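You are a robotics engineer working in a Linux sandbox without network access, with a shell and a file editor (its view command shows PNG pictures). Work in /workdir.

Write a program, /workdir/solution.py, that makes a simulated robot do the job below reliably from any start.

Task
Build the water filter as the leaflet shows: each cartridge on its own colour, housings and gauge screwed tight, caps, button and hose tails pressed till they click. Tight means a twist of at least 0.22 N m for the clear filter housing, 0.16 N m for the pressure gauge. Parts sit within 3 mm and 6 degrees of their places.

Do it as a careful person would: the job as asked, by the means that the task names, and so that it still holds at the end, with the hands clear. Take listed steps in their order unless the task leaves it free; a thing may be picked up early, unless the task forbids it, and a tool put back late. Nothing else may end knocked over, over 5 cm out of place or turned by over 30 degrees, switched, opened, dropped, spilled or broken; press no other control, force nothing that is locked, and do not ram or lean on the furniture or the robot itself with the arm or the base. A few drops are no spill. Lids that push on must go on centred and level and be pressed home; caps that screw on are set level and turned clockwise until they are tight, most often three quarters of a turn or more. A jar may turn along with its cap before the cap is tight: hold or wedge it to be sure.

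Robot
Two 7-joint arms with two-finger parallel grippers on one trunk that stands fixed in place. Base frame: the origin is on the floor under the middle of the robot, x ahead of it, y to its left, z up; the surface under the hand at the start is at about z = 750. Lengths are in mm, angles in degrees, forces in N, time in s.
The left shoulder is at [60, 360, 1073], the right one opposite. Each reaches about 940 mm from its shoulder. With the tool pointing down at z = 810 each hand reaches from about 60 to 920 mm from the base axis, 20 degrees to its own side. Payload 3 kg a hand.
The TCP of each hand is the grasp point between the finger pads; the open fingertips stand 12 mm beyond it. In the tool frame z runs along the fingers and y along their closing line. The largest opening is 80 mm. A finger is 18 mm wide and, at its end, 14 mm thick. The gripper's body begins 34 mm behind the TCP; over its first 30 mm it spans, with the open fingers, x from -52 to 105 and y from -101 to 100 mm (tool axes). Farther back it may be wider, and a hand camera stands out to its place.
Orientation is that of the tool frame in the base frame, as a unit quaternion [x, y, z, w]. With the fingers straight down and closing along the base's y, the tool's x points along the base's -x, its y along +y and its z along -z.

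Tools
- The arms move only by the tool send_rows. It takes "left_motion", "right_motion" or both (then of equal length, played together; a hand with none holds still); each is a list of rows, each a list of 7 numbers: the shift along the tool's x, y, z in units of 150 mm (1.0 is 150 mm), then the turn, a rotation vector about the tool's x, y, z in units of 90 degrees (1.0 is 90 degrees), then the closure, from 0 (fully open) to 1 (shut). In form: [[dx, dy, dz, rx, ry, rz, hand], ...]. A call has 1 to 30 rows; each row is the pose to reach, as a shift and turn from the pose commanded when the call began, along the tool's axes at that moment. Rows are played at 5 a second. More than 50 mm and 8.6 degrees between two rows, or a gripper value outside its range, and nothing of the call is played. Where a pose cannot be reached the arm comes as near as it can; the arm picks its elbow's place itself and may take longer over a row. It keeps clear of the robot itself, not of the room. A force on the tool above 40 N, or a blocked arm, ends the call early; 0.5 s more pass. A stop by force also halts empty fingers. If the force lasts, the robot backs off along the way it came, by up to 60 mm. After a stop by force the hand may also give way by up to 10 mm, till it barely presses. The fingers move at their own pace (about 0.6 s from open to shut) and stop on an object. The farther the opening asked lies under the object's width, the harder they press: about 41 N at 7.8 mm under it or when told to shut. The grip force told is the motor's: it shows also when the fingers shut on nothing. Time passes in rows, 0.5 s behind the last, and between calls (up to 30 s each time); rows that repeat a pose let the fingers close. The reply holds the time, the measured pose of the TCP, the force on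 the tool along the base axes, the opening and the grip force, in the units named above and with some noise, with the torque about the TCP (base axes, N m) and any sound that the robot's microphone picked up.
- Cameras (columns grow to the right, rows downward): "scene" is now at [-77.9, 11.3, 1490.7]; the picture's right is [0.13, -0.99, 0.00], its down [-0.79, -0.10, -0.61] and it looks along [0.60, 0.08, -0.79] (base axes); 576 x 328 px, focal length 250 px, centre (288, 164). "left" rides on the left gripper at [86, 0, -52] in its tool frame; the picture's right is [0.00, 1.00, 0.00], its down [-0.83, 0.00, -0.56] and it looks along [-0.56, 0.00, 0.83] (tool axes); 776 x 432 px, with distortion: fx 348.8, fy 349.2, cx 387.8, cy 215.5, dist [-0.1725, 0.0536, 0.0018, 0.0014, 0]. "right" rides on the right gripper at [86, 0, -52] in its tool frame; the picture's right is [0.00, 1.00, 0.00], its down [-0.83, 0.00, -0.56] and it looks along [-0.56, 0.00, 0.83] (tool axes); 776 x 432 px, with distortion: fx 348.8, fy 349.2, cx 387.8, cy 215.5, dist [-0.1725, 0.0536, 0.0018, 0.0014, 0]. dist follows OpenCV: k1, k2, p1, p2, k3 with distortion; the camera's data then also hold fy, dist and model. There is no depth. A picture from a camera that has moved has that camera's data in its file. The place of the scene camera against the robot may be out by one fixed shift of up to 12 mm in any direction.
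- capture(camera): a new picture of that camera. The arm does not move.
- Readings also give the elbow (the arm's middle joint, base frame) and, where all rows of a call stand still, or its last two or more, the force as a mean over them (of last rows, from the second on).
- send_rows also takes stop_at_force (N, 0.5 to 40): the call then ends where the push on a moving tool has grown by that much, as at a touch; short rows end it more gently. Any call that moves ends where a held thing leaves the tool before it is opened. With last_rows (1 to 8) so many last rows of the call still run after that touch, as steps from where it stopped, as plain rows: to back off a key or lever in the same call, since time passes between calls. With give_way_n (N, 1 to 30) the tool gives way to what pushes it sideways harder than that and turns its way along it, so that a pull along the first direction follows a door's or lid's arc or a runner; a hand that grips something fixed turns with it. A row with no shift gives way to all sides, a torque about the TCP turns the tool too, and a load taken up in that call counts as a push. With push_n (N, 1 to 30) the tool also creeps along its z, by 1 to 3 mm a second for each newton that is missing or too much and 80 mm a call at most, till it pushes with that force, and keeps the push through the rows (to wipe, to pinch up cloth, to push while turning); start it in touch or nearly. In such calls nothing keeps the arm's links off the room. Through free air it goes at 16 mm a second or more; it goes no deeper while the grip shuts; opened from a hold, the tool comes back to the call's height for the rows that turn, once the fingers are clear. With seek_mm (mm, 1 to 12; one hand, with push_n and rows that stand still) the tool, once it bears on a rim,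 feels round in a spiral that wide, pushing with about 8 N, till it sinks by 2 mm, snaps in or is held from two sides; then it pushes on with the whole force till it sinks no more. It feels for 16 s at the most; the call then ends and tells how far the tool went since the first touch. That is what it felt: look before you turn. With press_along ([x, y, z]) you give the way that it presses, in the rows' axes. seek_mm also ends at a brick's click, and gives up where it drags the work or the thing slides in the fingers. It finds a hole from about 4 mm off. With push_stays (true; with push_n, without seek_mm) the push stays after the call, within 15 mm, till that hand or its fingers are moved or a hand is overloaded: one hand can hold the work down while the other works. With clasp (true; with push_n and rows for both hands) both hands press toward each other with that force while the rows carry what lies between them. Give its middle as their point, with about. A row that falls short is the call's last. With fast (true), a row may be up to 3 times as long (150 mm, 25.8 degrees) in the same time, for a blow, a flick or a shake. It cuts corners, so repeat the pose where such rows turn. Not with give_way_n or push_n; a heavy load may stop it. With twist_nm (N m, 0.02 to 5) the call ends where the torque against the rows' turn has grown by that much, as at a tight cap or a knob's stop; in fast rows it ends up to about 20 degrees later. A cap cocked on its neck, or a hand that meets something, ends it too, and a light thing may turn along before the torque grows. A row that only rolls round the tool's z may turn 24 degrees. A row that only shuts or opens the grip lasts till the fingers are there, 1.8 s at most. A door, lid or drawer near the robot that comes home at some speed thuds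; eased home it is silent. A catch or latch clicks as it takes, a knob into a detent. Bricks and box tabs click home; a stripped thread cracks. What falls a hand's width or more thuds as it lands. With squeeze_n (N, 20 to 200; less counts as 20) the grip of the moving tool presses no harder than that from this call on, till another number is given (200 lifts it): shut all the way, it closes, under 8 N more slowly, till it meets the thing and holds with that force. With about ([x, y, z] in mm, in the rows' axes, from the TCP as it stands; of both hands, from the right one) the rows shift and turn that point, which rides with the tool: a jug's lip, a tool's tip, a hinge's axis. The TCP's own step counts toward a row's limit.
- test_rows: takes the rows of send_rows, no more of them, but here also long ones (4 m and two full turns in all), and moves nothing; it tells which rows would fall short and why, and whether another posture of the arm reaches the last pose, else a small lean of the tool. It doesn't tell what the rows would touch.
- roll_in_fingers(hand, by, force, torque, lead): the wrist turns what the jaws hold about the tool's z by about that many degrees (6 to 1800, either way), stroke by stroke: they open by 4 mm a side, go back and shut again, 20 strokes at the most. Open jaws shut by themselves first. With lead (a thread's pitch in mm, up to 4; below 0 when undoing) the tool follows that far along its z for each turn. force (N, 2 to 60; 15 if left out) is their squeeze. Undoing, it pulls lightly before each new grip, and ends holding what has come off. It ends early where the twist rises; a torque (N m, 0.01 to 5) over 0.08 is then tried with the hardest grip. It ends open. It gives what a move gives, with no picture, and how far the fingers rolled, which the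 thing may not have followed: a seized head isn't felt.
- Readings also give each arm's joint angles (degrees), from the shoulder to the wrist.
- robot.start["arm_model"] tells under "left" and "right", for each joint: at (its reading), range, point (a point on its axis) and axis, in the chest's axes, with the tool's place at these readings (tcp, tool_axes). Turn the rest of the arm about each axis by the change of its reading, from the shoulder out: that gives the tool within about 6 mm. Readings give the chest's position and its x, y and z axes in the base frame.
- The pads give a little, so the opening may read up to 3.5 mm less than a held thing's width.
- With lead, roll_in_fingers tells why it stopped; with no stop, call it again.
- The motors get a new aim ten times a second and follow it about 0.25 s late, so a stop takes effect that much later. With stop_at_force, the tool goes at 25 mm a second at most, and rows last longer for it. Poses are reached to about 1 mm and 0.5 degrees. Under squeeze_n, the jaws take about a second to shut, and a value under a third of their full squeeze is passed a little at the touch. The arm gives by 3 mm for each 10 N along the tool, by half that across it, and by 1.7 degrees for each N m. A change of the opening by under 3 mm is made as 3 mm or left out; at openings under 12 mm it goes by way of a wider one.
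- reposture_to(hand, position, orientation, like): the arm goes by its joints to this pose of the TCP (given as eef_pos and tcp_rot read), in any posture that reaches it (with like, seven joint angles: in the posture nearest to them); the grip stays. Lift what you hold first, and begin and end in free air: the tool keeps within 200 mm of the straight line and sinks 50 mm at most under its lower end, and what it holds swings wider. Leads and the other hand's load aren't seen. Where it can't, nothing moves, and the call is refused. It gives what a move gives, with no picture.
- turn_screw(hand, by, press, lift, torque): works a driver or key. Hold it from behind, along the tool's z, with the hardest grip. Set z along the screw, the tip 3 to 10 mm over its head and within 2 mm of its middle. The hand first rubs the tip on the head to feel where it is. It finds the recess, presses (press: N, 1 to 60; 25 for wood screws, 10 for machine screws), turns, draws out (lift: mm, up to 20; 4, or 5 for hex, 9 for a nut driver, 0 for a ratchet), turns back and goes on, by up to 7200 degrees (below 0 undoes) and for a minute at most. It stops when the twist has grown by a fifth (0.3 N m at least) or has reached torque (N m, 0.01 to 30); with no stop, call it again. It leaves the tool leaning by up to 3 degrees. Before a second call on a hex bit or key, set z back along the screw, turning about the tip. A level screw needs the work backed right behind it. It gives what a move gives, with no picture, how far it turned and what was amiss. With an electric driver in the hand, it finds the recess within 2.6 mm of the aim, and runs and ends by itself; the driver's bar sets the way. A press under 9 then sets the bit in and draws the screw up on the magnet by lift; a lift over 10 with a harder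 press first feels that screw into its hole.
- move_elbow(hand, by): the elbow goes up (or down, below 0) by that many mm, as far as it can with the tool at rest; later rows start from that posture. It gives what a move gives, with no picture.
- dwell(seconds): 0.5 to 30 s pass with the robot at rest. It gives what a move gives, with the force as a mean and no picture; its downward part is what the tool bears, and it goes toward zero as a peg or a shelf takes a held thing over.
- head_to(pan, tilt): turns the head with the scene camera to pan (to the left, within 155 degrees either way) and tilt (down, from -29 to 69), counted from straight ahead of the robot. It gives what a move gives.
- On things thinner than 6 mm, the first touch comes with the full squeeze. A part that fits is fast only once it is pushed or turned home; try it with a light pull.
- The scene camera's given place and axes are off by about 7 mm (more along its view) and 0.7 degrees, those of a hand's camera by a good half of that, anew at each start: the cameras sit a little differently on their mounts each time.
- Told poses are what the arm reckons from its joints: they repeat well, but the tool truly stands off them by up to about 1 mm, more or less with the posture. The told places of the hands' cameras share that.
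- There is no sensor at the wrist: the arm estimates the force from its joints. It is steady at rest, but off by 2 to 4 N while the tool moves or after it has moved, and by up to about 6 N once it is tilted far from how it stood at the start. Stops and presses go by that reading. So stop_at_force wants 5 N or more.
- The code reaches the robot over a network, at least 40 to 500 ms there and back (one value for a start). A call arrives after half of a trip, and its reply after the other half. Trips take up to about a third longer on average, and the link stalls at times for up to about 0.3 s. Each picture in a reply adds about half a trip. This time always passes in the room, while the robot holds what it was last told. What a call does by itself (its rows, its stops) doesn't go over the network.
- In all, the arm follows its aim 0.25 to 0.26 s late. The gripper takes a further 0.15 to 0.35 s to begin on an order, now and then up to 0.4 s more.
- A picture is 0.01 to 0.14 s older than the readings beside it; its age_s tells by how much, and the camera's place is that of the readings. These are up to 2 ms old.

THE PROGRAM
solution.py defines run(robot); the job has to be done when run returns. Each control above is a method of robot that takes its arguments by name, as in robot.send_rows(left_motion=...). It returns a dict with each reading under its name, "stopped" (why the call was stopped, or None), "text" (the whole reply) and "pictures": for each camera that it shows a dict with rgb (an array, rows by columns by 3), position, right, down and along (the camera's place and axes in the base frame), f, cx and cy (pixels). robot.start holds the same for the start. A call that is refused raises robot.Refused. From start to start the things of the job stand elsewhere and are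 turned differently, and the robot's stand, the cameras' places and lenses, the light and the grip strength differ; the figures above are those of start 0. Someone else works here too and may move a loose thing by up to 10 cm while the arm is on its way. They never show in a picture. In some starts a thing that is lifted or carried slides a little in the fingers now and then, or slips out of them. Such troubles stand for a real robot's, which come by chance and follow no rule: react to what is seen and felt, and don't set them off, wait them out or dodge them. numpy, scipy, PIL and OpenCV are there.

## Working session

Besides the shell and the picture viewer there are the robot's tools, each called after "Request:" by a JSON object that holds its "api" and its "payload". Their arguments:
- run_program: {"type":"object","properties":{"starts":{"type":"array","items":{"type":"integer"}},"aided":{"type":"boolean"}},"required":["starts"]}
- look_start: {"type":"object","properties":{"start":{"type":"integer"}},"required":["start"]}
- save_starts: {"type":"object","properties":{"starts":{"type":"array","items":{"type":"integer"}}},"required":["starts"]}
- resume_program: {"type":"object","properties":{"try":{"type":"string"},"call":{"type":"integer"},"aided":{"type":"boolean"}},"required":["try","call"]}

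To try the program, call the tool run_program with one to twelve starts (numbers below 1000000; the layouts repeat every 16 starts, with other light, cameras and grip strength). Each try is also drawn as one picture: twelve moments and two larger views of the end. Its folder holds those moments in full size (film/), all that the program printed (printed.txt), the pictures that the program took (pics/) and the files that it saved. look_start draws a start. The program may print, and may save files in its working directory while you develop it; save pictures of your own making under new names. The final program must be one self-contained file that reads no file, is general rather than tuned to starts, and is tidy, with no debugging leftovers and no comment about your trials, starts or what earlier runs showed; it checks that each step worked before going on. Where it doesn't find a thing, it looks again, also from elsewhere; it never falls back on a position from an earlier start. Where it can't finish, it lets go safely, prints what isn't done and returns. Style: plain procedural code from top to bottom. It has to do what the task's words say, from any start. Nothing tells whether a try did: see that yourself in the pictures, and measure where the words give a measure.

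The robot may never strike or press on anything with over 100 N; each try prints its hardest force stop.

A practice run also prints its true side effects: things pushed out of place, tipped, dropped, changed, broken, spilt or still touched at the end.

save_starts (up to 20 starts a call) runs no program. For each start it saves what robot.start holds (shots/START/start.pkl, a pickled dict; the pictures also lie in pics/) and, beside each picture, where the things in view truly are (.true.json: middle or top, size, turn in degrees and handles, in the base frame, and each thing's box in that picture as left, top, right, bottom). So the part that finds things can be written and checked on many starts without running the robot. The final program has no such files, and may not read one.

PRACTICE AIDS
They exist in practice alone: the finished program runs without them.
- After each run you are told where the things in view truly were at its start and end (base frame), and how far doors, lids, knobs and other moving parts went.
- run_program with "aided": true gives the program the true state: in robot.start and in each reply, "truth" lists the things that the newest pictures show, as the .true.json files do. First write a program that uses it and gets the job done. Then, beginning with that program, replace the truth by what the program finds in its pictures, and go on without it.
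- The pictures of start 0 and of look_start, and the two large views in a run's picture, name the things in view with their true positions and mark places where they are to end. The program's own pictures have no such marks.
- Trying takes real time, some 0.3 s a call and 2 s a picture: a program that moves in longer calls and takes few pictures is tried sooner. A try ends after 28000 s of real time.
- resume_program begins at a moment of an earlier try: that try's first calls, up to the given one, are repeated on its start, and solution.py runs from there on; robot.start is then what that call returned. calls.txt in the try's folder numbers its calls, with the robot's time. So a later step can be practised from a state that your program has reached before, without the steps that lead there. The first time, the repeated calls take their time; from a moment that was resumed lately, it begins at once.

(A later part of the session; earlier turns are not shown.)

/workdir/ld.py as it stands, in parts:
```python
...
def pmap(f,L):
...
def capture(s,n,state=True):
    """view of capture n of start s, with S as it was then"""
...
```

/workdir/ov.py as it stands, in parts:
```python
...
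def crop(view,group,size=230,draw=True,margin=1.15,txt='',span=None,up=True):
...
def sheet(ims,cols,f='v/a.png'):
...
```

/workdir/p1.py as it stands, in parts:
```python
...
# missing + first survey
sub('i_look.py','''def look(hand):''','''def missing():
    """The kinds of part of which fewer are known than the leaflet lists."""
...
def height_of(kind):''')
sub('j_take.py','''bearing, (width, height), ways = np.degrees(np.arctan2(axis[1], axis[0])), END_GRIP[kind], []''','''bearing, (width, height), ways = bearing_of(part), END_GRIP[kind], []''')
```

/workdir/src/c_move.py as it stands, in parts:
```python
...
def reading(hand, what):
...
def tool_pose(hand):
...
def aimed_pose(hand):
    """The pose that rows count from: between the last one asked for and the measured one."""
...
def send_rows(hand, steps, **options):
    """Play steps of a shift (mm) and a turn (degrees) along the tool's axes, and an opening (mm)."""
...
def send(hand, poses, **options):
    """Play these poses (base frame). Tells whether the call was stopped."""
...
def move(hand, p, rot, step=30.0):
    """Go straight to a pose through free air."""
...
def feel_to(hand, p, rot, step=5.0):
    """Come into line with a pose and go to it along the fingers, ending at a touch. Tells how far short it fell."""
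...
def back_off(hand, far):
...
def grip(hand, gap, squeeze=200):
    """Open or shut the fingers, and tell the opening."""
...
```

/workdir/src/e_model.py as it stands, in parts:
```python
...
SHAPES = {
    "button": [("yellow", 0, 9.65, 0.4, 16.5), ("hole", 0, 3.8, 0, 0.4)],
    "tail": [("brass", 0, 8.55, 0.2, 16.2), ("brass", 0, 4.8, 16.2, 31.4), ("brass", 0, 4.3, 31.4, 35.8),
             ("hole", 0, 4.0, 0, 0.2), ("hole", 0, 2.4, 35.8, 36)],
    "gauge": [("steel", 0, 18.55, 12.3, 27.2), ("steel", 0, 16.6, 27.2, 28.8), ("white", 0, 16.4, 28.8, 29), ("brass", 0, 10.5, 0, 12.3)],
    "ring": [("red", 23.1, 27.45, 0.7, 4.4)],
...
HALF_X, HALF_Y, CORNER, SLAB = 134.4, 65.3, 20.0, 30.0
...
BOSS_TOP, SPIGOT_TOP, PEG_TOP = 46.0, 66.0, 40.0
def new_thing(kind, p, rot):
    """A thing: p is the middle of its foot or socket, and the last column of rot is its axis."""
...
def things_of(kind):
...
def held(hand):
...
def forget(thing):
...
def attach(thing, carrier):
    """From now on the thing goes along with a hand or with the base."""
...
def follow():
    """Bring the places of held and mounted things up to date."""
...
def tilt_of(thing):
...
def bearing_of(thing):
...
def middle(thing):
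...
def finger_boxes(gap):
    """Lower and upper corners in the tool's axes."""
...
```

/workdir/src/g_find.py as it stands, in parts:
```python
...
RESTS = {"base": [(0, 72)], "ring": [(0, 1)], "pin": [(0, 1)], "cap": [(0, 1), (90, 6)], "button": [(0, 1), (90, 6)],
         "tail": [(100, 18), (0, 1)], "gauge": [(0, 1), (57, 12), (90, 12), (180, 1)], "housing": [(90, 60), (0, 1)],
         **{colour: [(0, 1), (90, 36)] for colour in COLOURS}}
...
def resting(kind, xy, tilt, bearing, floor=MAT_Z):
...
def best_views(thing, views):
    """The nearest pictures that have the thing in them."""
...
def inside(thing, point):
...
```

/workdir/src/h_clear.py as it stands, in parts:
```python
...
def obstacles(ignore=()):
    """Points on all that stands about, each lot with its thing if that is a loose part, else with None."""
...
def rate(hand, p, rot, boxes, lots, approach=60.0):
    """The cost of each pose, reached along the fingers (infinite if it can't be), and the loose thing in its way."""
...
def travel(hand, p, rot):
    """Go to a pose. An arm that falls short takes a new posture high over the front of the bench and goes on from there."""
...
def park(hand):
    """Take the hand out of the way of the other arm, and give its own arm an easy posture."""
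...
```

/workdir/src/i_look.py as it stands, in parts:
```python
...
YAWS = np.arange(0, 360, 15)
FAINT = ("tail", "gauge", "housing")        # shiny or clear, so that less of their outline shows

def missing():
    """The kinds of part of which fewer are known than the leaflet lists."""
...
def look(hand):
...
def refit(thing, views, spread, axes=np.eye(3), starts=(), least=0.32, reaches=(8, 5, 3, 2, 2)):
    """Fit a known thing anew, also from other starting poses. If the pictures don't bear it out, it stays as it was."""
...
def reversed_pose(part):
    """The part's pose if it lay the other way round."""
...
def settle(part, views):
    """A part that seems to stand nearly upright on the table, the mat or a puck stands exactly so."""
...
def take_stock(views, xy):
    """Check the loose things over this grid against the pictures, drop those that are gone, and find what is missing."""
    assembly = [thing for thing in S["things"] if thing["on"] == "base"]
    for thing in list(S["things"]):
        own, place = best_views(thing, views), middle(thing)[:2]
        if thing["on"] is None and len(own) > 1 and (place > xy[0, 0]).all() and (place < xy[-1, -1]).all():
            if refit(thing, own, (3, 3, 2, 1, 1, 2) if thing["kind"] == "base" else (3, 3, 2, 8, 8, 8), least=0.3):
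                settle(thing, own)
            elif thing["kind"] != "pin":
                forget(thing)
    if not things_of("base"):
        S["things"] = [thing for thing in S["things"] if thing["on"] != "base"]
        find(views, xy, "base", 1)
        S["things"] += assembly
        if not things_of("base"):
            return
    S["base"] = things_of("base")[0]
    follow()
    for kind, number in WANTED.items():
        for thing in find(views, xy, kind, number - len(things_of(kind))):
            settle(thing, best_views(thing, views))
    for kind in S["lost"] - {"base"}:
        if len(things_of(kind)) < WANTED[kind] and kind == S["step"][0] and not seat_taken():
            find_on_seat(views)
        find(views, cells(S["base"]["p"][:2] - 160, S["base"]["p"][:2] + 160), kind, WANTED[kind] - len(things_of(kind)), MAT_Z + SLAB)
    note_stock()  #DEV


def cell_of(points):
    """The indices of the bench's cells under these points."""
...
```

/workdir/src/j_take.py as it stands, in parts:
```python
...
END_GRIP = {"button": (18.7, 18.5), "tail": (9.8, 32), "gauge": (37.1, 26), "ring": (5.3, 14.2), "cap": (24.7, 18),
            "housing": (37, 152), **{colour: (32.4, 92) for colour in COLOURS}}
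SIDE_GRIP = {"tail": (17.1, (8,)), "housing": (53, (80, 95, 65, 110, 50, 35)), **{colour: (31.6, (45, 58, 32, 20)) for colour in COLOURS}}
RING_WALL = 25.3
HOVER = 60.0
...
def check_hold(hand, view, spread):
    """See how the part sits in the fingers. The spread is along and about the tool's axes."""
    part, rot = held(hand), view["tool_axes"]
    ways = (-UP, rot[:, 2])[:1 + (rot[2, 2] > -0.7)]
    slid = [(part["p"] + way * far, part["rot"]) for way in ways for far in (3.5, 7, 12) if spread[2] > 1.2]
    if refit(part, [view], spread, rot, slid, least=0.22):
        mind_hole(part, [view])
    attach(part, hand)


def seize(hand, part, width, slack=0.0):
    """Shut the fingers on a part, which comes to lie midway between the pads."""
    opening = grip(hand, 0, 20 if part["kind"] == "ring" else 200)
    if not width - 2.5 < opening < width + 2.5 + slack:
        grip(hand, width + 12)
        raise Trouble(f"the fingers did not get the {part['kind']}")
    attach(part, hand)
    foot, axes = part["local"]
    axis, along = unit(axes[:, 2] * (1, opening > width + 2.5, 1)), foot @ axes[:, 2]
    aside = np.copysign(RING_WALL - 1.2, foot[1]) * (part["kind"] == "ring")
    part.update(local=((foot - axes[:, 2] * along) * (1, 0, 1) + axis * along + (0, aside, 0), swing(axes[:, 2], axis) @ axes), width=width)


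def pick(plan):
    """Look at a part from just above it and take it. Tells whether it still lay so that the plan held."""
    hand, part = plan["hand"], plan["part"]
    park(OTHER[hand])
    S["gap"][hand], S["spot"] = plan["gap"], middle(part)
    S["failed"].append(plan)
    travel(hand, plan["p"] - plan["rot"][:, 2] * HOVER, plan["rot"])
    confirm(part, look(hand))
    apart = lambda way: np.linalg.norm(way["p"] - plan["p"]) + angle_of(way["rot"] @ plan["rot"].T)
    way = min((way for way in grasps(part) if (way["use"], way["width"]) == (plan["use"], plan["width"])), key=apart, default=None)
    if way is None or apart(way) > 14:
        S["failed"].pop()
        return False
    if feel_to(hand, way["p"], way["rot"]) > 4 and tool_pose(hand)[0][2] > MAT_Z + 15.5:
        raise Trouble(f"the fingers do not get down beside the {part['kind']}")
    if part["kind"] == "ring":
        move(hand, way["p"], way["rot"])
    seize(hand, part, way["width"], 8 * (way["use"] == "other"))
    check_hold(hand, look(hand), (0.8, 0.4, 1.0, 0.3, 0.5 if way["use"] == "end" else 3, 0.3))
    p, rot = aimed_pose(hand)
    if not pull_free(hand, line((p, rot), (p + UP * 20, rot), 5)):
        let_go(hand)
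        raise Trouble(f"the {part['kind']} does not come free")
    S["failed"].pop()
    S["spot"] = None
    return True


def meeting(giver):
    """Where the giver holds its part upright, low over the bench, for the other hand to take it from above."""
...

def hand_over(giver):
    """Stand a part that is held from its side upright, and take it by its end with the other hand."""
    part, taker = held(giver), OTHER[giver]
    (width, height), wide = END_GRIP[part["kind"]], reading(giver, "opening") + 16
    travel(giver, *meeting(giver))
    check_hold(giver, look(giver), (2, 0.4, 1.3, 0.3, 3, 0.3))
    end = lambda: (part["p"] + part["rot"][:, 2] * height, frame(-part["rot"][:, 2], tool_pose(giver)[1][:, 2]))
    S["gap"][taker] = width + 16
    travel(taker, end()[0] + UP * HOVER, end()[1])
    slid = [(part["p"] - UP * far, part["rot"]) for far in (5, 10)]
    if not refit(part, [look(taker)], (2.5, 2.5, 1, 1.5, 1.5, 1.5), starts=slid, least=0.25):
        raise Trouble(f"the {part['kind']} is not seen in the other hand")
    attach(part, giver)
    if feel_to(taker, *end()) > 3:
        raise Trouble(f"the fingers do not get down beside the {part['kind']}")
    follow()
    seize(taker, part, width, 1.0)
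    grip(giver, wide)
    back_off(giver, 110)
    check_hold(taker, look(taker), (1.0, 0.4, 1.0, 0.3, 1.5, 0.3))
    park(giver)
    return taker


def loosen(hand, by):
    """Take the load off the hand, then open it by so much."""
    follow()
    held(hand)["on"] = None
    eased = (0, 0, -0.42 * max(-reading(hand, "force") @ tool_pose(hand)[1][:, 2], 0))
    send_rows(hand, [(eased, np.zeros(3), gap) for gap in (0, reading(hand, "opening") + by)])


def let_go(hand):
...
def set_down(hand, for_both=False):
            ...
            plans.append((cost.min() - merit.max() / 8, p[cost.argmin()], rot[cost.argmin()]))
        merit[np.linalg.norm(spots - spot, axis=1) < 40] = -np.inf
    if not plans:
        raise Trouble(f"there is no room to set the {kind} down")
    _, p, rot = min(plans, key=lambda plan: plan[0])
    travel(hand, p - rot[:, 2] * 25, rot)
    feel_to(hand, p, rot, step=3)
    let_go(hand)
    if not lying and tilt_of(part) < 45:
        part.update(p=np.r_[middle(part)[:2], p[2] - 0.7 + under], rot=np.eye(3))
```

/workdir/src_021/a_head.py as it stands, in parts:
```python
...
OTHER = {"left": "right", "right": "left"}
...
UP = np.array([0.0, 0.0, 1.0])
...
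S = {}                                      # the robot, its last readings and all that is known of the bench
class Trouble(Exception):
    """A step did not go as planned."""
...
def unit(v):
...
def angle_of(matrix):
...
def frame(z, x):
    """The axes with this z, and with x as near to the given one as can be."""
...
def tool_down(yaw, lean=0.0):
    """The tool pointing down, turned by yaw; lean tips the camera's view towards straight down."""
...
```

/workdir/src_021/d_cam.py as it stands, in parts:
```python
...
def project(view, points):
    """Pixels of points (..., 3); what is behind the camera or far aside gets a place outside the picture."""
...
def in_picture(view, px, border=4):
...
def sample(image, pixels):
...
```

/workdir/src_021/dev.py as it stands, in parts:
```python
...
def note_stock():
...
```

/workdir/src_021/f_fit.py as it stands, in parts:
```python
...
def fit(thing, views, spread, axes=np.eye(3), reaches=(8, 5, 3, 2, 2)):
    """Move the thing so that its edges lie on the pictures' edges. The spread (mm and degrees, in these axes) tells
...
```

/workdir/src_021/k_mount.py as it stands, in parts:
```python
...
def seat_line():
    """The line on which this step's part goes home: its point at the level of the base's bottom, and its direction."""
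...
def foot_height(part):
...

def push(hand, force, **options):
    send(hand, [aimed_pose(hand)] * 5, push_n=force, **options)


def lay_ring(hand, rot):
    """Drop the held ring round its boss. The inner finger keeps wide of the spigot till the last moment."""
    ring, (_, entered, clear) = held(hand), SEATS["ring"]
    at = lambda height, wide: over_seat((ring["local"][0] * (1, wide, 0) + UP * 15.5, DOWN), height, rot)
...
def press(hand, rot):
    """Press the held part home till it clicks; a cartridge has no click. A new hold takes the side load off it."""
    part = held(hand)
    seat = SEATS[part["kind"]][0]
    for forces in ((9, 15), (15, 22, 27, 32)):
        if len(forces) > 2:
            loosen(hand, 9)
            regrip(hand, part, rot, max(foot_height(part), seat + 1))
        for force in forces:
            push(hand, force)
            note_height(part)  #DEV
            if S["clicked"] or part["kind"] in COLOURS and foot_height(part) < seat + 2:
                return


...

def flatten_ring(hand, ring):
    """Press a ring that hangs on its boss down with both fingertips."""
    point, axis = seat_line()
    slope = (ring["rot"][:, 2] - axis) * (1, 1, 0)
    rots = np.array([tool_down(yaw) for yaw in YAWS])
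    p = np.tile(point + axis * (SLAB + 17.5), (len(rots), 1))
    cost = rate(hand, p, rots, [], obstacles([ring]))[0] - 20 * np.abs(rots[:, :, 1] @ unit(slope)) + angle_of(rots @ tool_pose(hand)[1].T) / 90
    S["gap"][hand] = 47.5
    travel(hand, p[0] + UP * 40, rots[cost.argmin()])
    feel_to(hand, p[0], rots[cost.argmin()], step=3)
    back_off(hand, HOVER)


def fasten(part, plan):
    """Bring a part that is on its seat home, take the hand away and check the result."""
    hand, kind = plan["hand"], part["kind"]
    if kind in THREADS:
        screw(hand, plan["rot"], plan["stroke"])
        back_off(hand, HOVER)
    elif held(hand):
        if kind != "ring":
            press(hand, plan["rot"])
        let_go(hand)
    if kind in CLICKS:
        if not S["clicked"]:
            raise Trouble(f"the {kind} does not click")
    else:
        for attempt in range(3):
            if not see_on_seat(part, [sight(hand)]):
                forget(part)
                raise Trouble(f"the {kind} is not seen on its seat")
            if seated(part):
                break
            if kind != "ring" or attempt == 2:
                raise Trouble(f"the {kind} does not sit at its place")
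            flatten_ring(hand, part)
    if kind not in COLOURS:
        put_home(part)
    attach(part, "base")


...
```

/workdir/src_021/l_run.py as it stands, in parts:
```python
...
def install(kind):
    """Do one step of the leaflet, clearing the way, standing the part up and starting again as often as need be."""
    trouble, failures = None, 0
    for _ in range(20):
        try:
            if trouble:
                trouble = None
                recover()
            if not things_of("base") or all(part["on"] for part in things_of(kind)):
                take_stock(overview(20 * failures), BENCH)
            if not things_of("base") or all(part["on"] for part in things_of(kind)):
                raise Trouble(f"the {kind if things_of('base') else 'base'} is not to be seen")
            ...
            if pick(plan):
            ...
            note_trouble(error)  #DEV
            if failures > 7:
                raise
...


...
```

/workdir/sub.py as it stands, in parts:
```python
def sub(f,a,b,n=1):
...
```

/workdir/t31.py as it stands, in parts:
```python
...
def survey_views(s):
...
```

View /workdir/v/a.png

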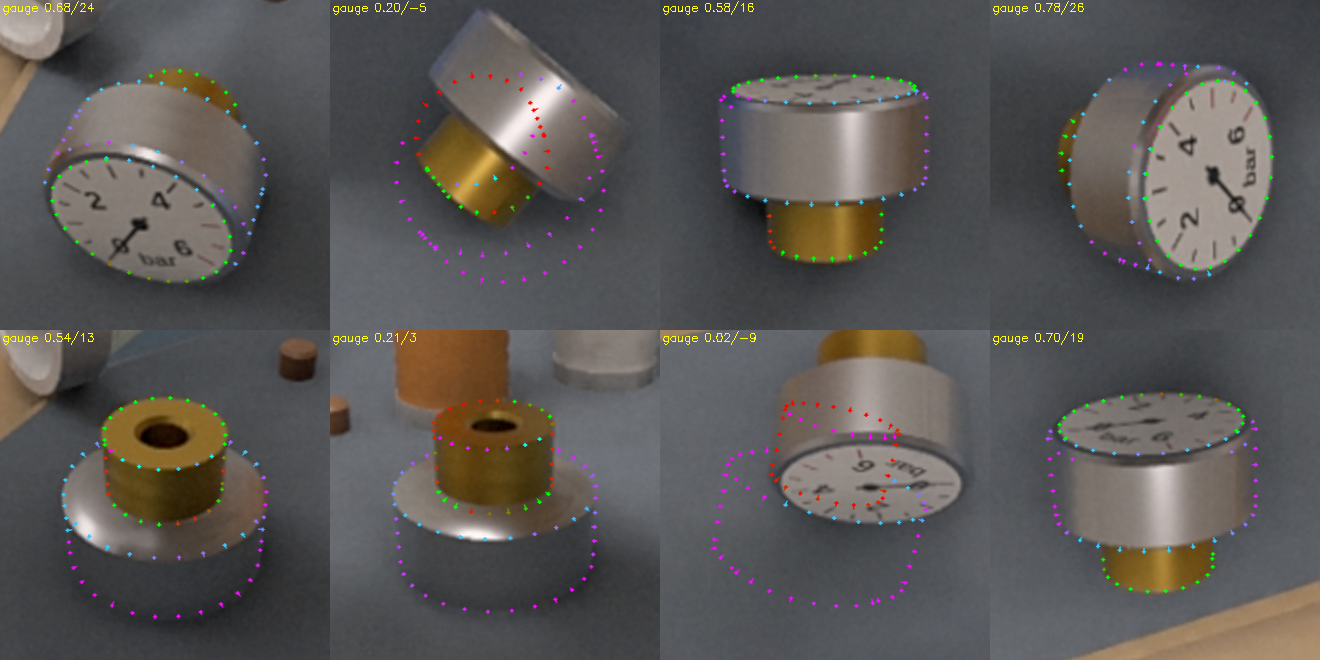

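```bash
cd /workdir; python3 - <<'EOF'
import glob,re
for f in sorted(glob.glob('runs/02[01]_start*/log.txt')):
    n=0
    for l in open(f):
        if 'capture' in l: n=l.split()[0]
        m=re.match(r'  fit (\w+) (left|right) (\S+) moved (\[.*?\]) (\S+)d ((?:-?\d+ )+)(.*)',l)
        if m:
            ev=[int(x) for x in m[6].split()]
            if max(ev[1:])>ev[0]+1.5: print(f.split('/')[1][-3:],n,m[1],m[2][0],m[3],m[4].replace(', ',' '),ev,m[7])
EOF
```

```text
160 #45 housing r 0.13/-5 [0.3 -0.3 -0.4] [-5, -5, -3, -6, -7, -8, -13] ERR[-0.5 -1.0 -0.5] tilt 0/1
160 #507 housing l 0.16/-10 [-0.1 -0.0 0.7] [-10, -5, -6, -5, -16, -18, -18] ERR[-98.9 138.0 88.4] tilt 0/0
160 #580 housing r 0.13/-13 [-0.4 -0.0 -0.2] [-13, -15, -9, -6, -16, -18, -18] ERR[0.3 -0.8 -0.7] tilt 0/0
163 #313 orange r 0.58/29 [-0.3 0.1 -0.1] [29, 31, 15, 8] ERR[-0.3 0.7 -1.6] tilt 1/0
163 #381 housing l 0.12/-10 [-0.2 0.2 0.7] [-10, -15, -9, -6, -16, -16, -21] ERR[-0.1 -0.7 -0.1] tilt 1/0
163 #458 housing l 0.14/-9 [0.1 0.1 -0.3] [-9, -12, -6, -6, -16, -17, -18] ERR[-0.3 -1.1 0.2] tilt 0/0
166 #119 tail l 0.47/5 [-1.2 1.3 -3.2] [2, 5, -6, -5, 1, -5, -9] ERR[-1.2 0.4 -5.2] tilt 2/6
166 #357 cap r 0.40/3 [-0.2 0.1 0.1] [3, 5, -6, -7] ERR[0.4 -0.2 -1.0] tilt 0/0
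166 #464 housing r 0.01/-15 [0.5 1.6 0.2] [-15, -11, -3, -3, -16, -15, -16] ERR[-0.4 -1.1 -0.3] tilt 1/5
166 #466 housing r 0.45/20 [-1.9 -6.4 -3.5] [16, 20, 8] ERR[-1.9 -1.0 -4.3] tilt 5/5
166 #558 housing l 0.08/-14 [-0.7 0.9 0.2] [-14, -14, -8, -8, -15, -16, -16] ERR[-132.0 -59.0 47.5] tilt 0/0
167 #462 housing l 0.09/-11 [0.3 -0.2 0.1] [-11, -10, -5, -5, -18, -16, -16] ERR[0.1 -0.1 -0.6] tilt 0/0
168 #105 tail l 0.32/2 [0.0 0.5 -0.9] [2, 4, -5, -5, -3, -7, -8] ERR[0.9 -2.3 -0.9] tilt 1/5
168 #562 housing r 0.13/-17 [-0.9 0.4 -0.1] [-17, -17, -14, -7, -23, -29, -27] ERR[0.3 0.3 0.7] tilt 0/0
169 #84 tail l 0.45/6 [-0.2 1.9 -2.9] [4, 6, -3, -6, 2, -5, -8] ERR[0.2 0.9 -3.4] tilt 2/1
169 #125 tail r 0.18/-3 [-0.2 -0.1 -0.2] [-3, -2, -1, -7, -3, -5, -6] ERR[0.7 1.8 -0.2] tilt 0/4
169 #369 orange r 0.72/33 [-0.9 0.2 -10.3] [13, 23, 26, 33] ERR[0.7 0.2 -1.8] tilt 1/0
169 #510 housing l 0.12/-13 [1.1 -0.0 0.0] [-13, -14, -15, -6, -17, -18, -19] ERR[-131.5 -192.1 48.0] tilt 1/0
176 #520 housing l 0.30/1 [0.3 -0.7 -5.6] [-2, 0, 1, -3, -14, -15, -19] ERR[-98.6 135.3 82.6] tilt 1/0
176 #593 housing r 0.09/-17 [0.0 -0.6 -0.9] [-17, -17, -14, -8, -23, -23, -20] ERR[-1.1 0.2 -1.1] tilt 0/0
177 #112 tail r 0.27/-0 [-1.2 -2.0 -6.1] [-2, -2, 0, -5, -4, -5, -9] ERR[-0.6 -0.8 -8.2] tilt 3/4
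177 #431 housing l 0.24/-2 [3.4 -11.5 -0.5] [-5, -6, -6, -5, -2, -3, -2] ERR[3.0 -10.1 -1.4] tilt 0/0
177 #511 housing l 0.20/-6 [0.1 -0.6 0.7] [-6, -5, -3, -4, -14, -15, -18] ERR[-89.3 175.4 48.8] tilt 0/2
178 #62 tail l 0.32/2 [-0.4 0.4 -0.0] [2, 4, -6, -6, -6, -5, -7] ERR[-0.7 0.4 0.0] tilt 1/2
178 #97 tail r 0.24/-1 [-0.1 -0.0 -0.9] [-1, 1, -6, -7, -3, -7, -9] ERR[0.5 -0.1 -0.5] tilt 0/1
178 #371 housing r 0.11/-13 [-0.5 -0.7 -0.0] [-13, -16, -14, -9, -18, -19, -20] ERR[-0.4 -0.5 -0.6] tilt 1/0
178 #444 housing l 0.25/-3 [-0.6 -0.2 0.3] [-3, -1, -2, -5, -13, -14, -13] ERR[0.1 0.2 0.3] tilt 0/0
181 #470 housing l 0.10/-5 [0.3 -0.3 0.1] [-5, -3, -3, -3, -8, -10, -11] ERR[0.2 -0.1 -0.2] tilt 0/1
185 #85 tail l 0.34/2 [0.2 0.3 -1.3] [2, 4, -4, -6, -1, -4, -9] ERR[0.3 0.1 -1.7] tilt 0/1
186 #61 tail l 0.33/2 [0.1 0.0 -0.7] [2, 4, -5, -7, 1, -4, -8] ERR[-0.2 -0.2 -0.8] tilt 2/4
187 #74 tail l 0.41/4 [-1.1 1.3 -6.2] [1, 1, 4, -4, 1, -3, -7] ERR[-0.5 1.5 -7.5] tilt 1/6
187 #410 housing l 0.15/-9 [-0.1 1.5 -0.7] [-9, -11, -11, -5, -11, -12, -17] ERR[-1.2 0.4 -0.7] tilt 1/0
187 #555 housing l 0.10/-16 [-1.5 0.4 -0.2] [-16, -16, -11, -13, -14, -17, -15] ERR[-29.9 190.9 63.3] tilt 2/0
188 #86 tail r 0.18/-3 [-0.4 -0.5 -0.2] [-3, -1, -6, -7, -7, -8, -8] ERR[-0.2 -0.9 -1.6] tilt 1/1
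188 #484 housing r 0.11/-13 [-0.1 -0.1 -0.2] [-13, -13, -15, -6, -14, -15, -18] ERR[-0.1 -0.7 0.1] tilt 1/1
188 #571 housing r 0.46/14 [0.3 -0.1 -8.3] [-1, 11, 14, 14] ERR[0.1 -0.8 0.3] tilt 0/0
189 #130 tail r 0.34/3 [0.0 0.7 -3.1] [0, 3, 0, -6, -2, -7, -7] ERR[1.5 2.4 -5.3] tilt 2/9
189 #137 tail r 0.33/2 [0.3 3.1 3.6] [-4, -4, -4, -5, 1, 2, -7] ERR[0.7 2.9 -1.2] tilt 2/9
189 #512 housing l 0.22/-1 [0.5 -1.8 -10.4] [-8, -6, -2, -1, -9, -11, -16] ERR[-76.2 51.6 77.2] tilt 2/0
189 #584 housing r 0.15/-12 [0.3 -0.4 -0.1] [-12, -13, -16, -7, -17, -20, -21] ERR[-0.5 -0.4 -1.0] tilt 0/0
190 #589 housing l 0.09/-9 [0.8 -0.4 0.3] [-9, -6, -5, -4, -10, -10, -13] ERR[-0.1 0.4 -5.2] tilt 1/0
```

```bash
cd /workdir; cat > p2.py <<'EOF'
from sub import sub
sub('i_look.py','''FAINT = ("tail", "gauge", "housing")        # shiny''','''FAINT = ("tail", "housing")         # shiny''')
sub('i_look.py','''    """Check the loose things over this grid against the pictures, drop those that are gone, and find what is missing."""
    assembly = [thing for thing in S["things"] if thing["on"] == "base"]
''','''    """Check the loose things over this grid against the pictures, drop those that are gone, and find what is missing.
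    A part that the pictures bear out poorly is kept only if a fresh search finds nothing better."""
    assembly, doubted = [thing for thing in S["things"] if thing["on"] == "base"], []
''')
sub('i_look.py','''                settle(thing, own)
            elif thing["kind"] != "pin":
                forget(thing)
''','''                settle(thing, own)
                if thing["score"] < 0.45 and thing["kind"] in END_GRIP:
                    doubted.append(thing)
                    forget(thing)
            elif thing["kind"] != "pin":
                forget(thing)
''')
sub('i_look.py','''        S["things"] += assembly
        if not things_of("base"):
            return
''','''        S["things"] += assembly
        if not things_of("base"):
            S["things"] += doubted
            return
''')
sub('i_look.py','''MAT_Z + SLAB)
    note_stock()''','''MAT_Z + SLAB)
    for thing in doubted:
        if thing["kind"] in missing() and not any(inside(other, middle(thing)) for other in things_of(thing["kind"])):
            S["things"].append(thing)
    note_stock()''')
sub('j_take.py','''    if not lying and tilt_of(part) < 45:
        part.update(p=np.r_[middle(part)[:2], p[2] - 0.7 + under], rot=np.eye(3))
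''','''    if not lying and kind != "ring":
        tilt = min((tilt for tilt, _ in RESTS[kind]), key=lambda tilt: abs(tilt - tilt_of(part)))
        part.update(resting(kind, middle(part)[:2], tilt, bearing_of(part), p[2] - 0.7 + under))
''')
# handover
s=open('src/j_take.py').read()
a=s.index('def hand_over');b=s.index('def loosen')
s=s[:a]+'''def hand_over(giver):
    """Stand a part that is held from its side upright, see it from two places, and take it by its end with the other hand."""
    part, taker = held(giver), OTHER[giver]
    (width, height), wide = END_GRIP[part["kind"]], reading(giver, "opening") + 16
    travel(giver, *meeting(giver))
    follow()
    (pads, level), views = tool_pose(giver), []

    def end():
        axis = part["rot"][:, 2]
        return part["p"] + axis * max(height, (pads - part["p"]) @ axis + 24), frame(-axis, level[:, 2])

    S["gap"][taker] = width + 16
    for aside in (-70 * np.sign(level[0, 1]), 0):
        travel(taker, end()[0] + UP * HOVER + level[:, 1] * aside, end()[1])
        views.append(look(taker))
    slid = [(part["p"] + way * far, part["rot"]) for way in (-UP, level[:, 2]) for far in (5, 10)]
    if not refit(part, views, (3, 1.5, 2.5, 1, 4, 1), level, slid, least=0.25):
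        raise Trouble(f"the {part['kind']} is not seen in the other hand")
    attach(part, giver)
    if feel_to(taker, *end()) > 3:
        raise Trouble(f"the fingers do not get down beside the {part['kind']}")
    follow()
    seize(taker, part, width, 2)
    grip(giver, wide)
    back_off(giver, 110)
    check_hold(taker, look(taker), (1.0, 0.4, 1.0, 0.3, 1.5, 0.3))
    park(giver)
    return taker


'''+s[b:]
open('src/j_take.py','w').write(s)
sub('j_take.py','''    if not width - 2.5 < opening < width + 2.5 + slack:''','''    if not width - 2.5 < opening < width + 1.7 + slack:''')
sub('j_take.py','''(31.6, (45, 58, 32, 20))''','''(32, (45, 58, 32, 20, 72, 84))''')
sub('j_take.py','''    seize(hand, part, way["width"], 8 * (way["use"] == "other"))''','''    seize(hand, part, way["width"], way["gap"] - way["width"] - 6 if way["use"] == "other" else part["kind"] == "ring")''')
sub('j_take.py','''    ways = (-UP, rot[:, 2])[:1 + (rot[2, 2] > -0.7)]
    slid = [(part["p"] + way * far, part["rot"]) for way in ways for far in (3.5, 7, 12) if spread[2] > 1.2]
''','''    slid = [(part["p"] - UP * far, part["rot"]) for far in (3.5, 7, 12) if spread[2] > 1.2]
''')
# press
sub('k_mount.py','''def push(hand, force, **options):
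    send(hand, [aimed_pose(hand)] * 5, push_n=force, **options)
''','''def push(hand, force, **options):
    """Push along the fingers. Beyond 30 N, the most that can be asked for, a short step against the arm's spring adds to it."""
    if force > 30:
        send_rows(hand, [((0, 0, 1.6), (0, 0, 0), 0)] * 3)
    else:
        send(hand, [aimed_pose(hand)] * 5, push_n=force, **options)
''')
sub('k_mount.py','''(15, 22, 27, 32))''','''(15, 22, 27, 30, 34, 38))''')
sub('l_run.py','''    for _ in range(20):''','''    for _ in range(30):''')
sub('l_run.py','''if failures > 7:''','''if failures > 13:''')
# flatten
s=open('src/k_mount.py').read()
a=s.index('def flatten_ring');b=s.index('def fasten')
s=s[:a]+'''def flatten_ring(hand, ring):
    """Bring a ring that hangs on its boss down: gather its low side in, wipe its high side off the boss, and press both."""
    point, axis = seat_line()
    slope, rots = (ring["rot"][:, 2] - axis) * (1, 1, 0), np.array([tool_down(yaw) for yaw in YAWS])
    cost = rate(hand, np.tile(point + axis * (SLAB + 15.5), (len(rots), 1)), rots, finger_boxes(68), obstacles([ring, S["base"]]))[0]
    rot = rots[(cost - 20 * np.abs(rots[:, :, 1] @ unit(slope)) + angle_of(rots @ tool_pose(hand)[1].T) / 90).argmin()]
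    S["gap"][hand] = 68
    travel(hand, point + axis * (SLAB + 60), rot)
    for height, gaps_there in ((SLAB + 15.5, (54, 62)), (BOSS_TOP + 26, (36,)), (BOSS_TOP + 14.2, (47,)), (SLAB + 17.5, ())):
        if height > foot_height(dict(p=tool_pose(hand)[0])):
            move(hand, point + axis * height, rot)
        else:
            feel_to(hand, point + axis * height, rot, step=3)
        for gap in gaps_there:
            grip(hand, gap)
    back_off(hand, HOVER)


'''+s[b:]
open('src/k_mount.py','w').write(s)
EOF
python3 p2.py; python3 - <<'EOF'
import glob,re,pickle
L=[]
for f in sorted(glob.glob('/workdir/runs/0[12][0189]_start*/log.txt')):
    n=0
    for l in open(f):
        if 'capture' in l and l[0]=='#': n=int(l.split()[0][1:])
        m=re.match(r'  fit (white|black|orange)  (\S+) moved (\[.*?\]) (\S+)d ((?:-?\d+ ){2})(.*)',l)
        if m and len(m[5].split())==2 and 'tilt 9' in m[6] or m and 'tilt 8' in m[6]: print(f.split('/')[3],n,m[1],m[2],m[4],m[5],m[6]);L.append((f.split('/')[3],n,m[1]))
pickle.dump(L,open('/workdir/v/lying.pkl','wb'))
EOF
```

```text
019_start148 38 white 0.55/28 179.7 19 28  ERR[0.9 -0.7 0.5] tilt 90/90
019_start148 41 white 0.51/23 0.4 23 25  ERR[1.3 -0.3 0.3] tilt 90/90
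019_start148 100 black 0.79/45 0.2 45 21  ERR[0.3 0.1 0.3] tilt 90/90
019_start154 38 white 0.49/21 179.3 10 21  ERR[0.3 -1.5 -1.0] tilt 90/90
019_start154 41 white 0.39/8 0.5 8 6  ERR[-0.4 -0.4 -1.2] tilt 91/90
021_start180 290 white 0.51/25 179.5 16 25  ERR[0.6 -0.5 0.7] tilt 90/90
021_start180 293 white 0.49/17 179.8 13 17  ERR[-0.2 -6.0 0.2] tilt 90/90
021_start180 296 white 0.45/19 179.8 11 19  ERR[0.7 -0.4 0.6] tilt 90/90
021_start180 299 white 0.44/12 179.7 10 12  ERR[-0.2 -6.2 0.3] tilt 90/90
021_start180 302 white 0.52/26 179.7 18 26  ERR[0.7 -0.3 0.8] tilt 90/90
021_start180 305 white 0.51/18 179.8 15 18  ERR[-0.0 -6.3 0.2] tilt 90/90
021_start180 308 white 0.51/25 179.8 16 25  ERR[0.6 -0.3 0.7] tilt 90/90
021_start180 311 white 0.49/17 179.8 15 17  ERR[-0.2 -6.1 0.1] tilt 90/90
021_start180 314 white 0.54/26 179.7 19 26  ERR[0.7 -0.4 0.8] tilt 90/90
021_start180 317 white 0.46/14 179.7 11 14  ERR[-0.1 -6.2 0.3] tilt 90/90
021_start180 320 white 0.56/27 179.8 18 27  ERR[0.5 -0.4 0.7] tilt 90/90
021_start180 323 white 0.50/17 179.8 15 17  ERR[-0.0 -6.2 0.3] tilt 90/90
021_start180 326 white 0.54/27 179.8 18 27  ERR[0.7 -0.4 0.7] tilt 90/90
021_start180 329 white 0.50/18 179.7 13 18  ERR[-0.0 -6.3 0.3] tilt 90/90
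021_start180 332 white 0.55/28 179.8 19 28  ERR[0.6 -0.3 0.8] tilt 90/90
021_start180 335 white 0.44/13 179.8 10 13  ERR[-0.1 -6.3 0.3] tilt 90/90
021_start180 338 white 0.53/27 179.8 19 27  ERR[0.7 -0.5 0.8] tilt 90/90
021_start180 341 white 0.48/16 179.7 13 16  ERR[-0.1 -6.0 0.4] tilt 90/90
021_start180 344 white 0.53/26 179.7 18 26  ERR[0.7 -0.3 0.7] tilt 90/90
021_start180 347 white 0.45/14 179.8 11 14  ERR[-0.1 -6.4 0.3] tilt 90/90
021_start189 347 black 0.76/42 0.5 42 20  ERR[-0.2 -0.5 -0.5] tilt 90/90
```

```bash
cd /workdir; cat > t38.py <<'EOF'
from ld import *
L=[('019_start148',38,'white'),('019_start148',41,'white'),('019_start154',38,'white'),('019_start154',41,'white'),('021_start180',290,'white'),('021_start180',293,'white'),('019_start148',100,'black'),('021_start189',347,'black')]
ims=[]
for run,n,k in L:
    v=capture(run,n); g=things_of(k)[0]
    fit(g,[v],(4,4,1,6,6,6),reaches=(12,8,5,3,2))
    # zoom on the end nearest the camera
    e=min((g['p'],g['p']+g['rot'][:,2]*99),key=lambda p:np.linalg.norm(p-v['eye']))
    ims.append(crop(v,[new_thing('button',e-g['rot'][:,2]*8,g['rot'])],330,draw=False,span=30,txt=f'{run} {n}'))
sheet(ims,4)
EOF
python3 t38.py
```

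```text
(no output)
```

View /workdir/v/a.png

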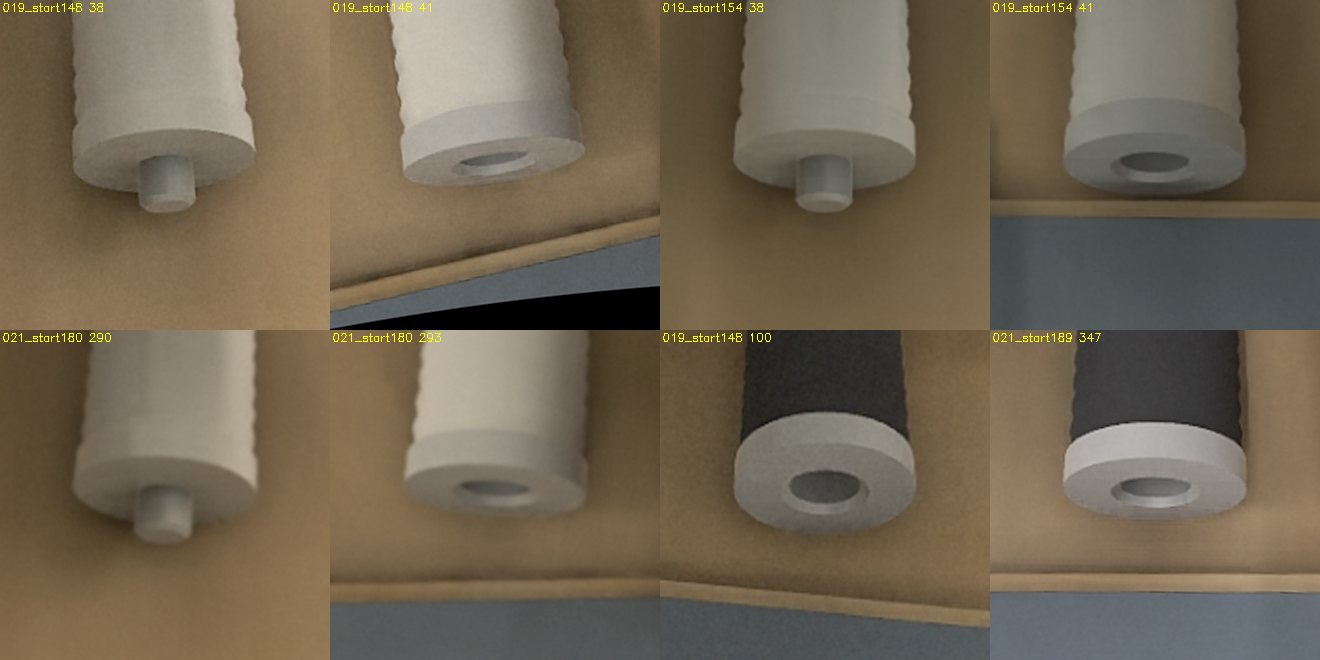

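```bash
cd /workdir; cat > t39.py <<'EOF'
from t31 import *
import copy
# truth direction: (run, capture, camera sees the pin end?)
L=[('019_start148',38,1),('019_start148',41,0),('019_start154',38,1),('019_start154',41,0),('021_start180',290,1),('021_start180',293,0),('021_start180',296,1),('021_start180',299,0),('021_start180',335,0)]
D=[]
for run,n,pin in L:
    v=capture(run,n); g=things_of('white')[0]
    fit(g,[v],(4,4,1,6,6,6),reaches=(12,8,5,3,2))
    if (np.linalg.norm(g['p']-v['eye'])>np.linalg.norm(g['p']+g['rot'][:,2]*99-v['eye']))!=pin: g['p'],g['rot']=reversed_pose(g)
    D.append((f'{run[-3:]}:{n}',[v],copy.deepcopy({k:S[k] for k in ('things','gain')})))
    if n in (41,293):
        pose=(g['p'].copy(),g['rot'].copy())
        V,T=survey_views(run); g=things_of('white')[0]; g['p'],g['rot']=pose
        D.append((f'{run[-3:]}:survey',best_views(g,V),copy.deepcopy({k:S[k] for k in ('things','gain')})))
base=[("white",0,16,7,92),("white",0,16.45,92,98.8),("steel",0,5,98.8,105.8)]
VAR={'old':base+[("white",0,16.1,.4,7),("hole",0,6,0,.4)],
 'holesteel':base+[("white",0,16.1,.4,7),("steel",0,5.7,0,.4)],
 'ringsteel':base+[("steel",0,16.1,.4,7),("hole",0,6,0,.4)],
 'ringsteel nohole':base+[("steel",0,16.1,0,7)],
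 'ringsteel whitehole':base+[("steel",0,16.1,.4,7),("white",0,5.7,0,.4)],
 'palering steelhole':base+[("pale",0,16.1,.4,7),("steel",0,5.7,0,.4)],
 'nohole':base+[("white",0,16.1,0,7)],
 'pin8':base[:2]+[("steel",0,5,98.8,106.8),("white",0,16.1,.4,7),("steel",0,5.7,0,.4)],
 'whitepin':base[:2]+[("pale",0,5,98.8,106.3),("white",0,16.1,.4,7),("steel",0,5.7,0,.4)],
}
def one(name):
    SHAPES['white']=VAR[name];out=[]
    for tag,V,st in D:
        ev=[]
        for flip in (0,1):
            S.update(copy.deepcopy(st)); g=things_of('white')[0]
            if flip: g['p'],g['rot']=reversed_pose(g)
            fit(g,V,(4,4,1,6,6,6),reaches=(12,8,5,3,2)); ev.append((g['evidence'],g['score']))
        out.append(f"{ev[0][0]-ev[1][0]:5.1f}({ev[0][1]:.2f})")
    print(f'{name:20}',*out,flush=True)
if __name__=='__main__':
    print(' '*20,*[f'{t:>11}' for t,_,_ in D]); pmap(one,list(VAR))
EOF
python3 t39.py
```

```text
                          148:38      148:41  148:survey      154:38      154:41  154:survey     180:290     180:293  180:survey     180:296     180:299     180:335
holesteel              7.2(0.55)   0.6(0.56)  -2.4(0.75)   7.4(0.49)  -0.4(0.37)  -4.9(0.72)   5.9(0.52)  -0.6(0.44)  -0.9(0.69)   5.2(0.45)   0.2(0.41)  -0.7(0.41)
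old                    9.7(0.55)  -2.2(0.51)  -3.8(0.73)  10.4(0.49)   2.2(0.39)  -4.5(0.72)   8.8(0.52)  -3.4(0.40)  -1.8(0.68)   7.9(0.45)  -2.1(0.37)  -2.8(0.37)
ringsteel             11.7(0.46)  -1.1(0.47)   8.5(0.68)   5.9(0.42)   6.9(0.35) -17.7(0.54)   0.8(0.42)  -1.4(0.40)  10.6(0.63)   0.4(0.40)   2.2(0.37)   0.1(0.38)
ringsteel nohole       9.0(0.46)   1.0(0.54)  13.7(0.69)   3.9(0.43)   8.7(0.39)  -2.8(0.55)  -1.6(0.43)   0.8(0.46)  17.8(0.66)  -2.5(0.40)   4.2(0.42)   2.3(0.44)
ringsteel whitehole   11.5(0.46)   0.2(0.50)   9.5(0.68)   5.8(0.42)   6.8(0.35) -17.6(0.54)   0.4(0.42)  -0.6(0.41)  11.3(0.64)  -0.1(0.40)   3.0(0.39)   0.5(0.39)
palering steelhole    12.2(0.45)   0.9(0.45) -10.1(0.58)  12.9(0.42)  -2.0(0.30)  -0.6(0.56)   9.8(0.42)  -2.3(0.35)  -5.3(0.53)   9.0(0.37)  -1.6(0.32)  -1.8(0.32)
nohole                 7.3(0.55)   0.7(0.57)  -1.6(0.72)   8.4(0.49)   0.5(0.37)  -7.3(0.70)   6.6(0.52)  -1.0(0.44)   3.7(0.68)   5.4(0.46)   0.2(0.41)  -0.8(0.41)
pin8                   6.5(0.55)   0.9(0.56)  -0.2(0.75)   6.4(0.49)  -1.0(0.37)  -0.8(0.72)   4.2(0.51)  -0.7(0.44)   0.5(0.69)   3.8(0.45)   0.1(0.41)  -0.8(0.41)
whitepin               0.9(0.48)   4.6(0.56)  10.1(0.72)  -3.3(0.40)   4.4(0.37)   3.8(0.65)  -0.8(0.44)   3.7(0.44)  10.1(0.65)  -2.6(0.38)   4.5(0.41)   4.0(0.41)
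```

```bash
cd /workdir; cat > t40.py <<'EOF'
from t39 import *
def pin_contrast(part,view,foot):
    axis=part['rot'][:,2]*(-1 if foot else 1); face=part['p']+part['rot'][:,2]*(0 if foot else 99)
    toward,side,_=frame(axis,view['eye']-face).T
    facing=unit(view['eye']-face)@axis
    pts=face+np.multiply.outer(np.linspace(3,6.5,8),axis)[:,None]+np.multiply.outer((-8.5,0,8.5),side)
    px=project(view,pts)
    if not in_picture(view,px).all() or facing<-0.2: return None
    rgb=sample(view['smooth'],px)
    c=np.linalg.norm(rgb[:,::2]-rgb[:,1:2],axis=-1).min(1)/(np.linalg.norm(rgb[:,1],axis=-1)+20)
    return round(float(facing),2),int(np.linalg.norm(view['eye']-face)),round(float(np.percentile(c,35)),2)
for tag,V,st in D:
    S.update(copy.deepcopy(st)); g=things_of('white')[0]; fit(g,V,(4,4,1,6,6,6),reaches=(12,8,5,3,2))
    print(tag,'PIN',[pin_contrast(g,v,0) for v in V],'SOCKET',[pin_contrast(g,v,1) for v in V])
EOF
python3 t40.py
```

```text
148:38 PIN [(0.33, 115, 0.27)] SOCKET [None]
148:41 PIN [None] SOCKET [(0.23, 112, 0.06)]
148:survey PIN [None, None, None, (-0.0, 413, 0.23)] SOCKET [(0.18, 363, 0.08), (0.23, 370, 0.04), (0.04, 396, 0.01), None]
154:38 PIN [(0.33, 114, 0.35)] SOCKET [None]
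154:41 PIN [None] SOCKET [(0.36, 115, 0.05)]
154:survey PIN [None, None, (-0.11, 413, 0.19), (0.18, 435, 0.22)] SOCKET [(0.03, 352, 0.03), (0.08, 358, 0.04), (-0.13, 414, 0.03), None]
180:290 PIN [(0.37, 126, 0.29)] SOCKET [None]
180:293 PIN [None] SOCKET [(0.29, 123, 0.06)]
180:survey PIN [None, None, None, (-0.0, 426, 0.23)] SOCKET [(0.16, 372, 0.02), (0.23, 380, 0.06), (0.05, 409, 0.01), None]
180:296 PIN [(0.38, 127, 0.28)] SOCKET [None]
180:299 PIN [None] SOCKET [(0.29, 123, 0.09)]
180:335 PIN [None] SOCKET [(0.29, 122, 0.09)]
```

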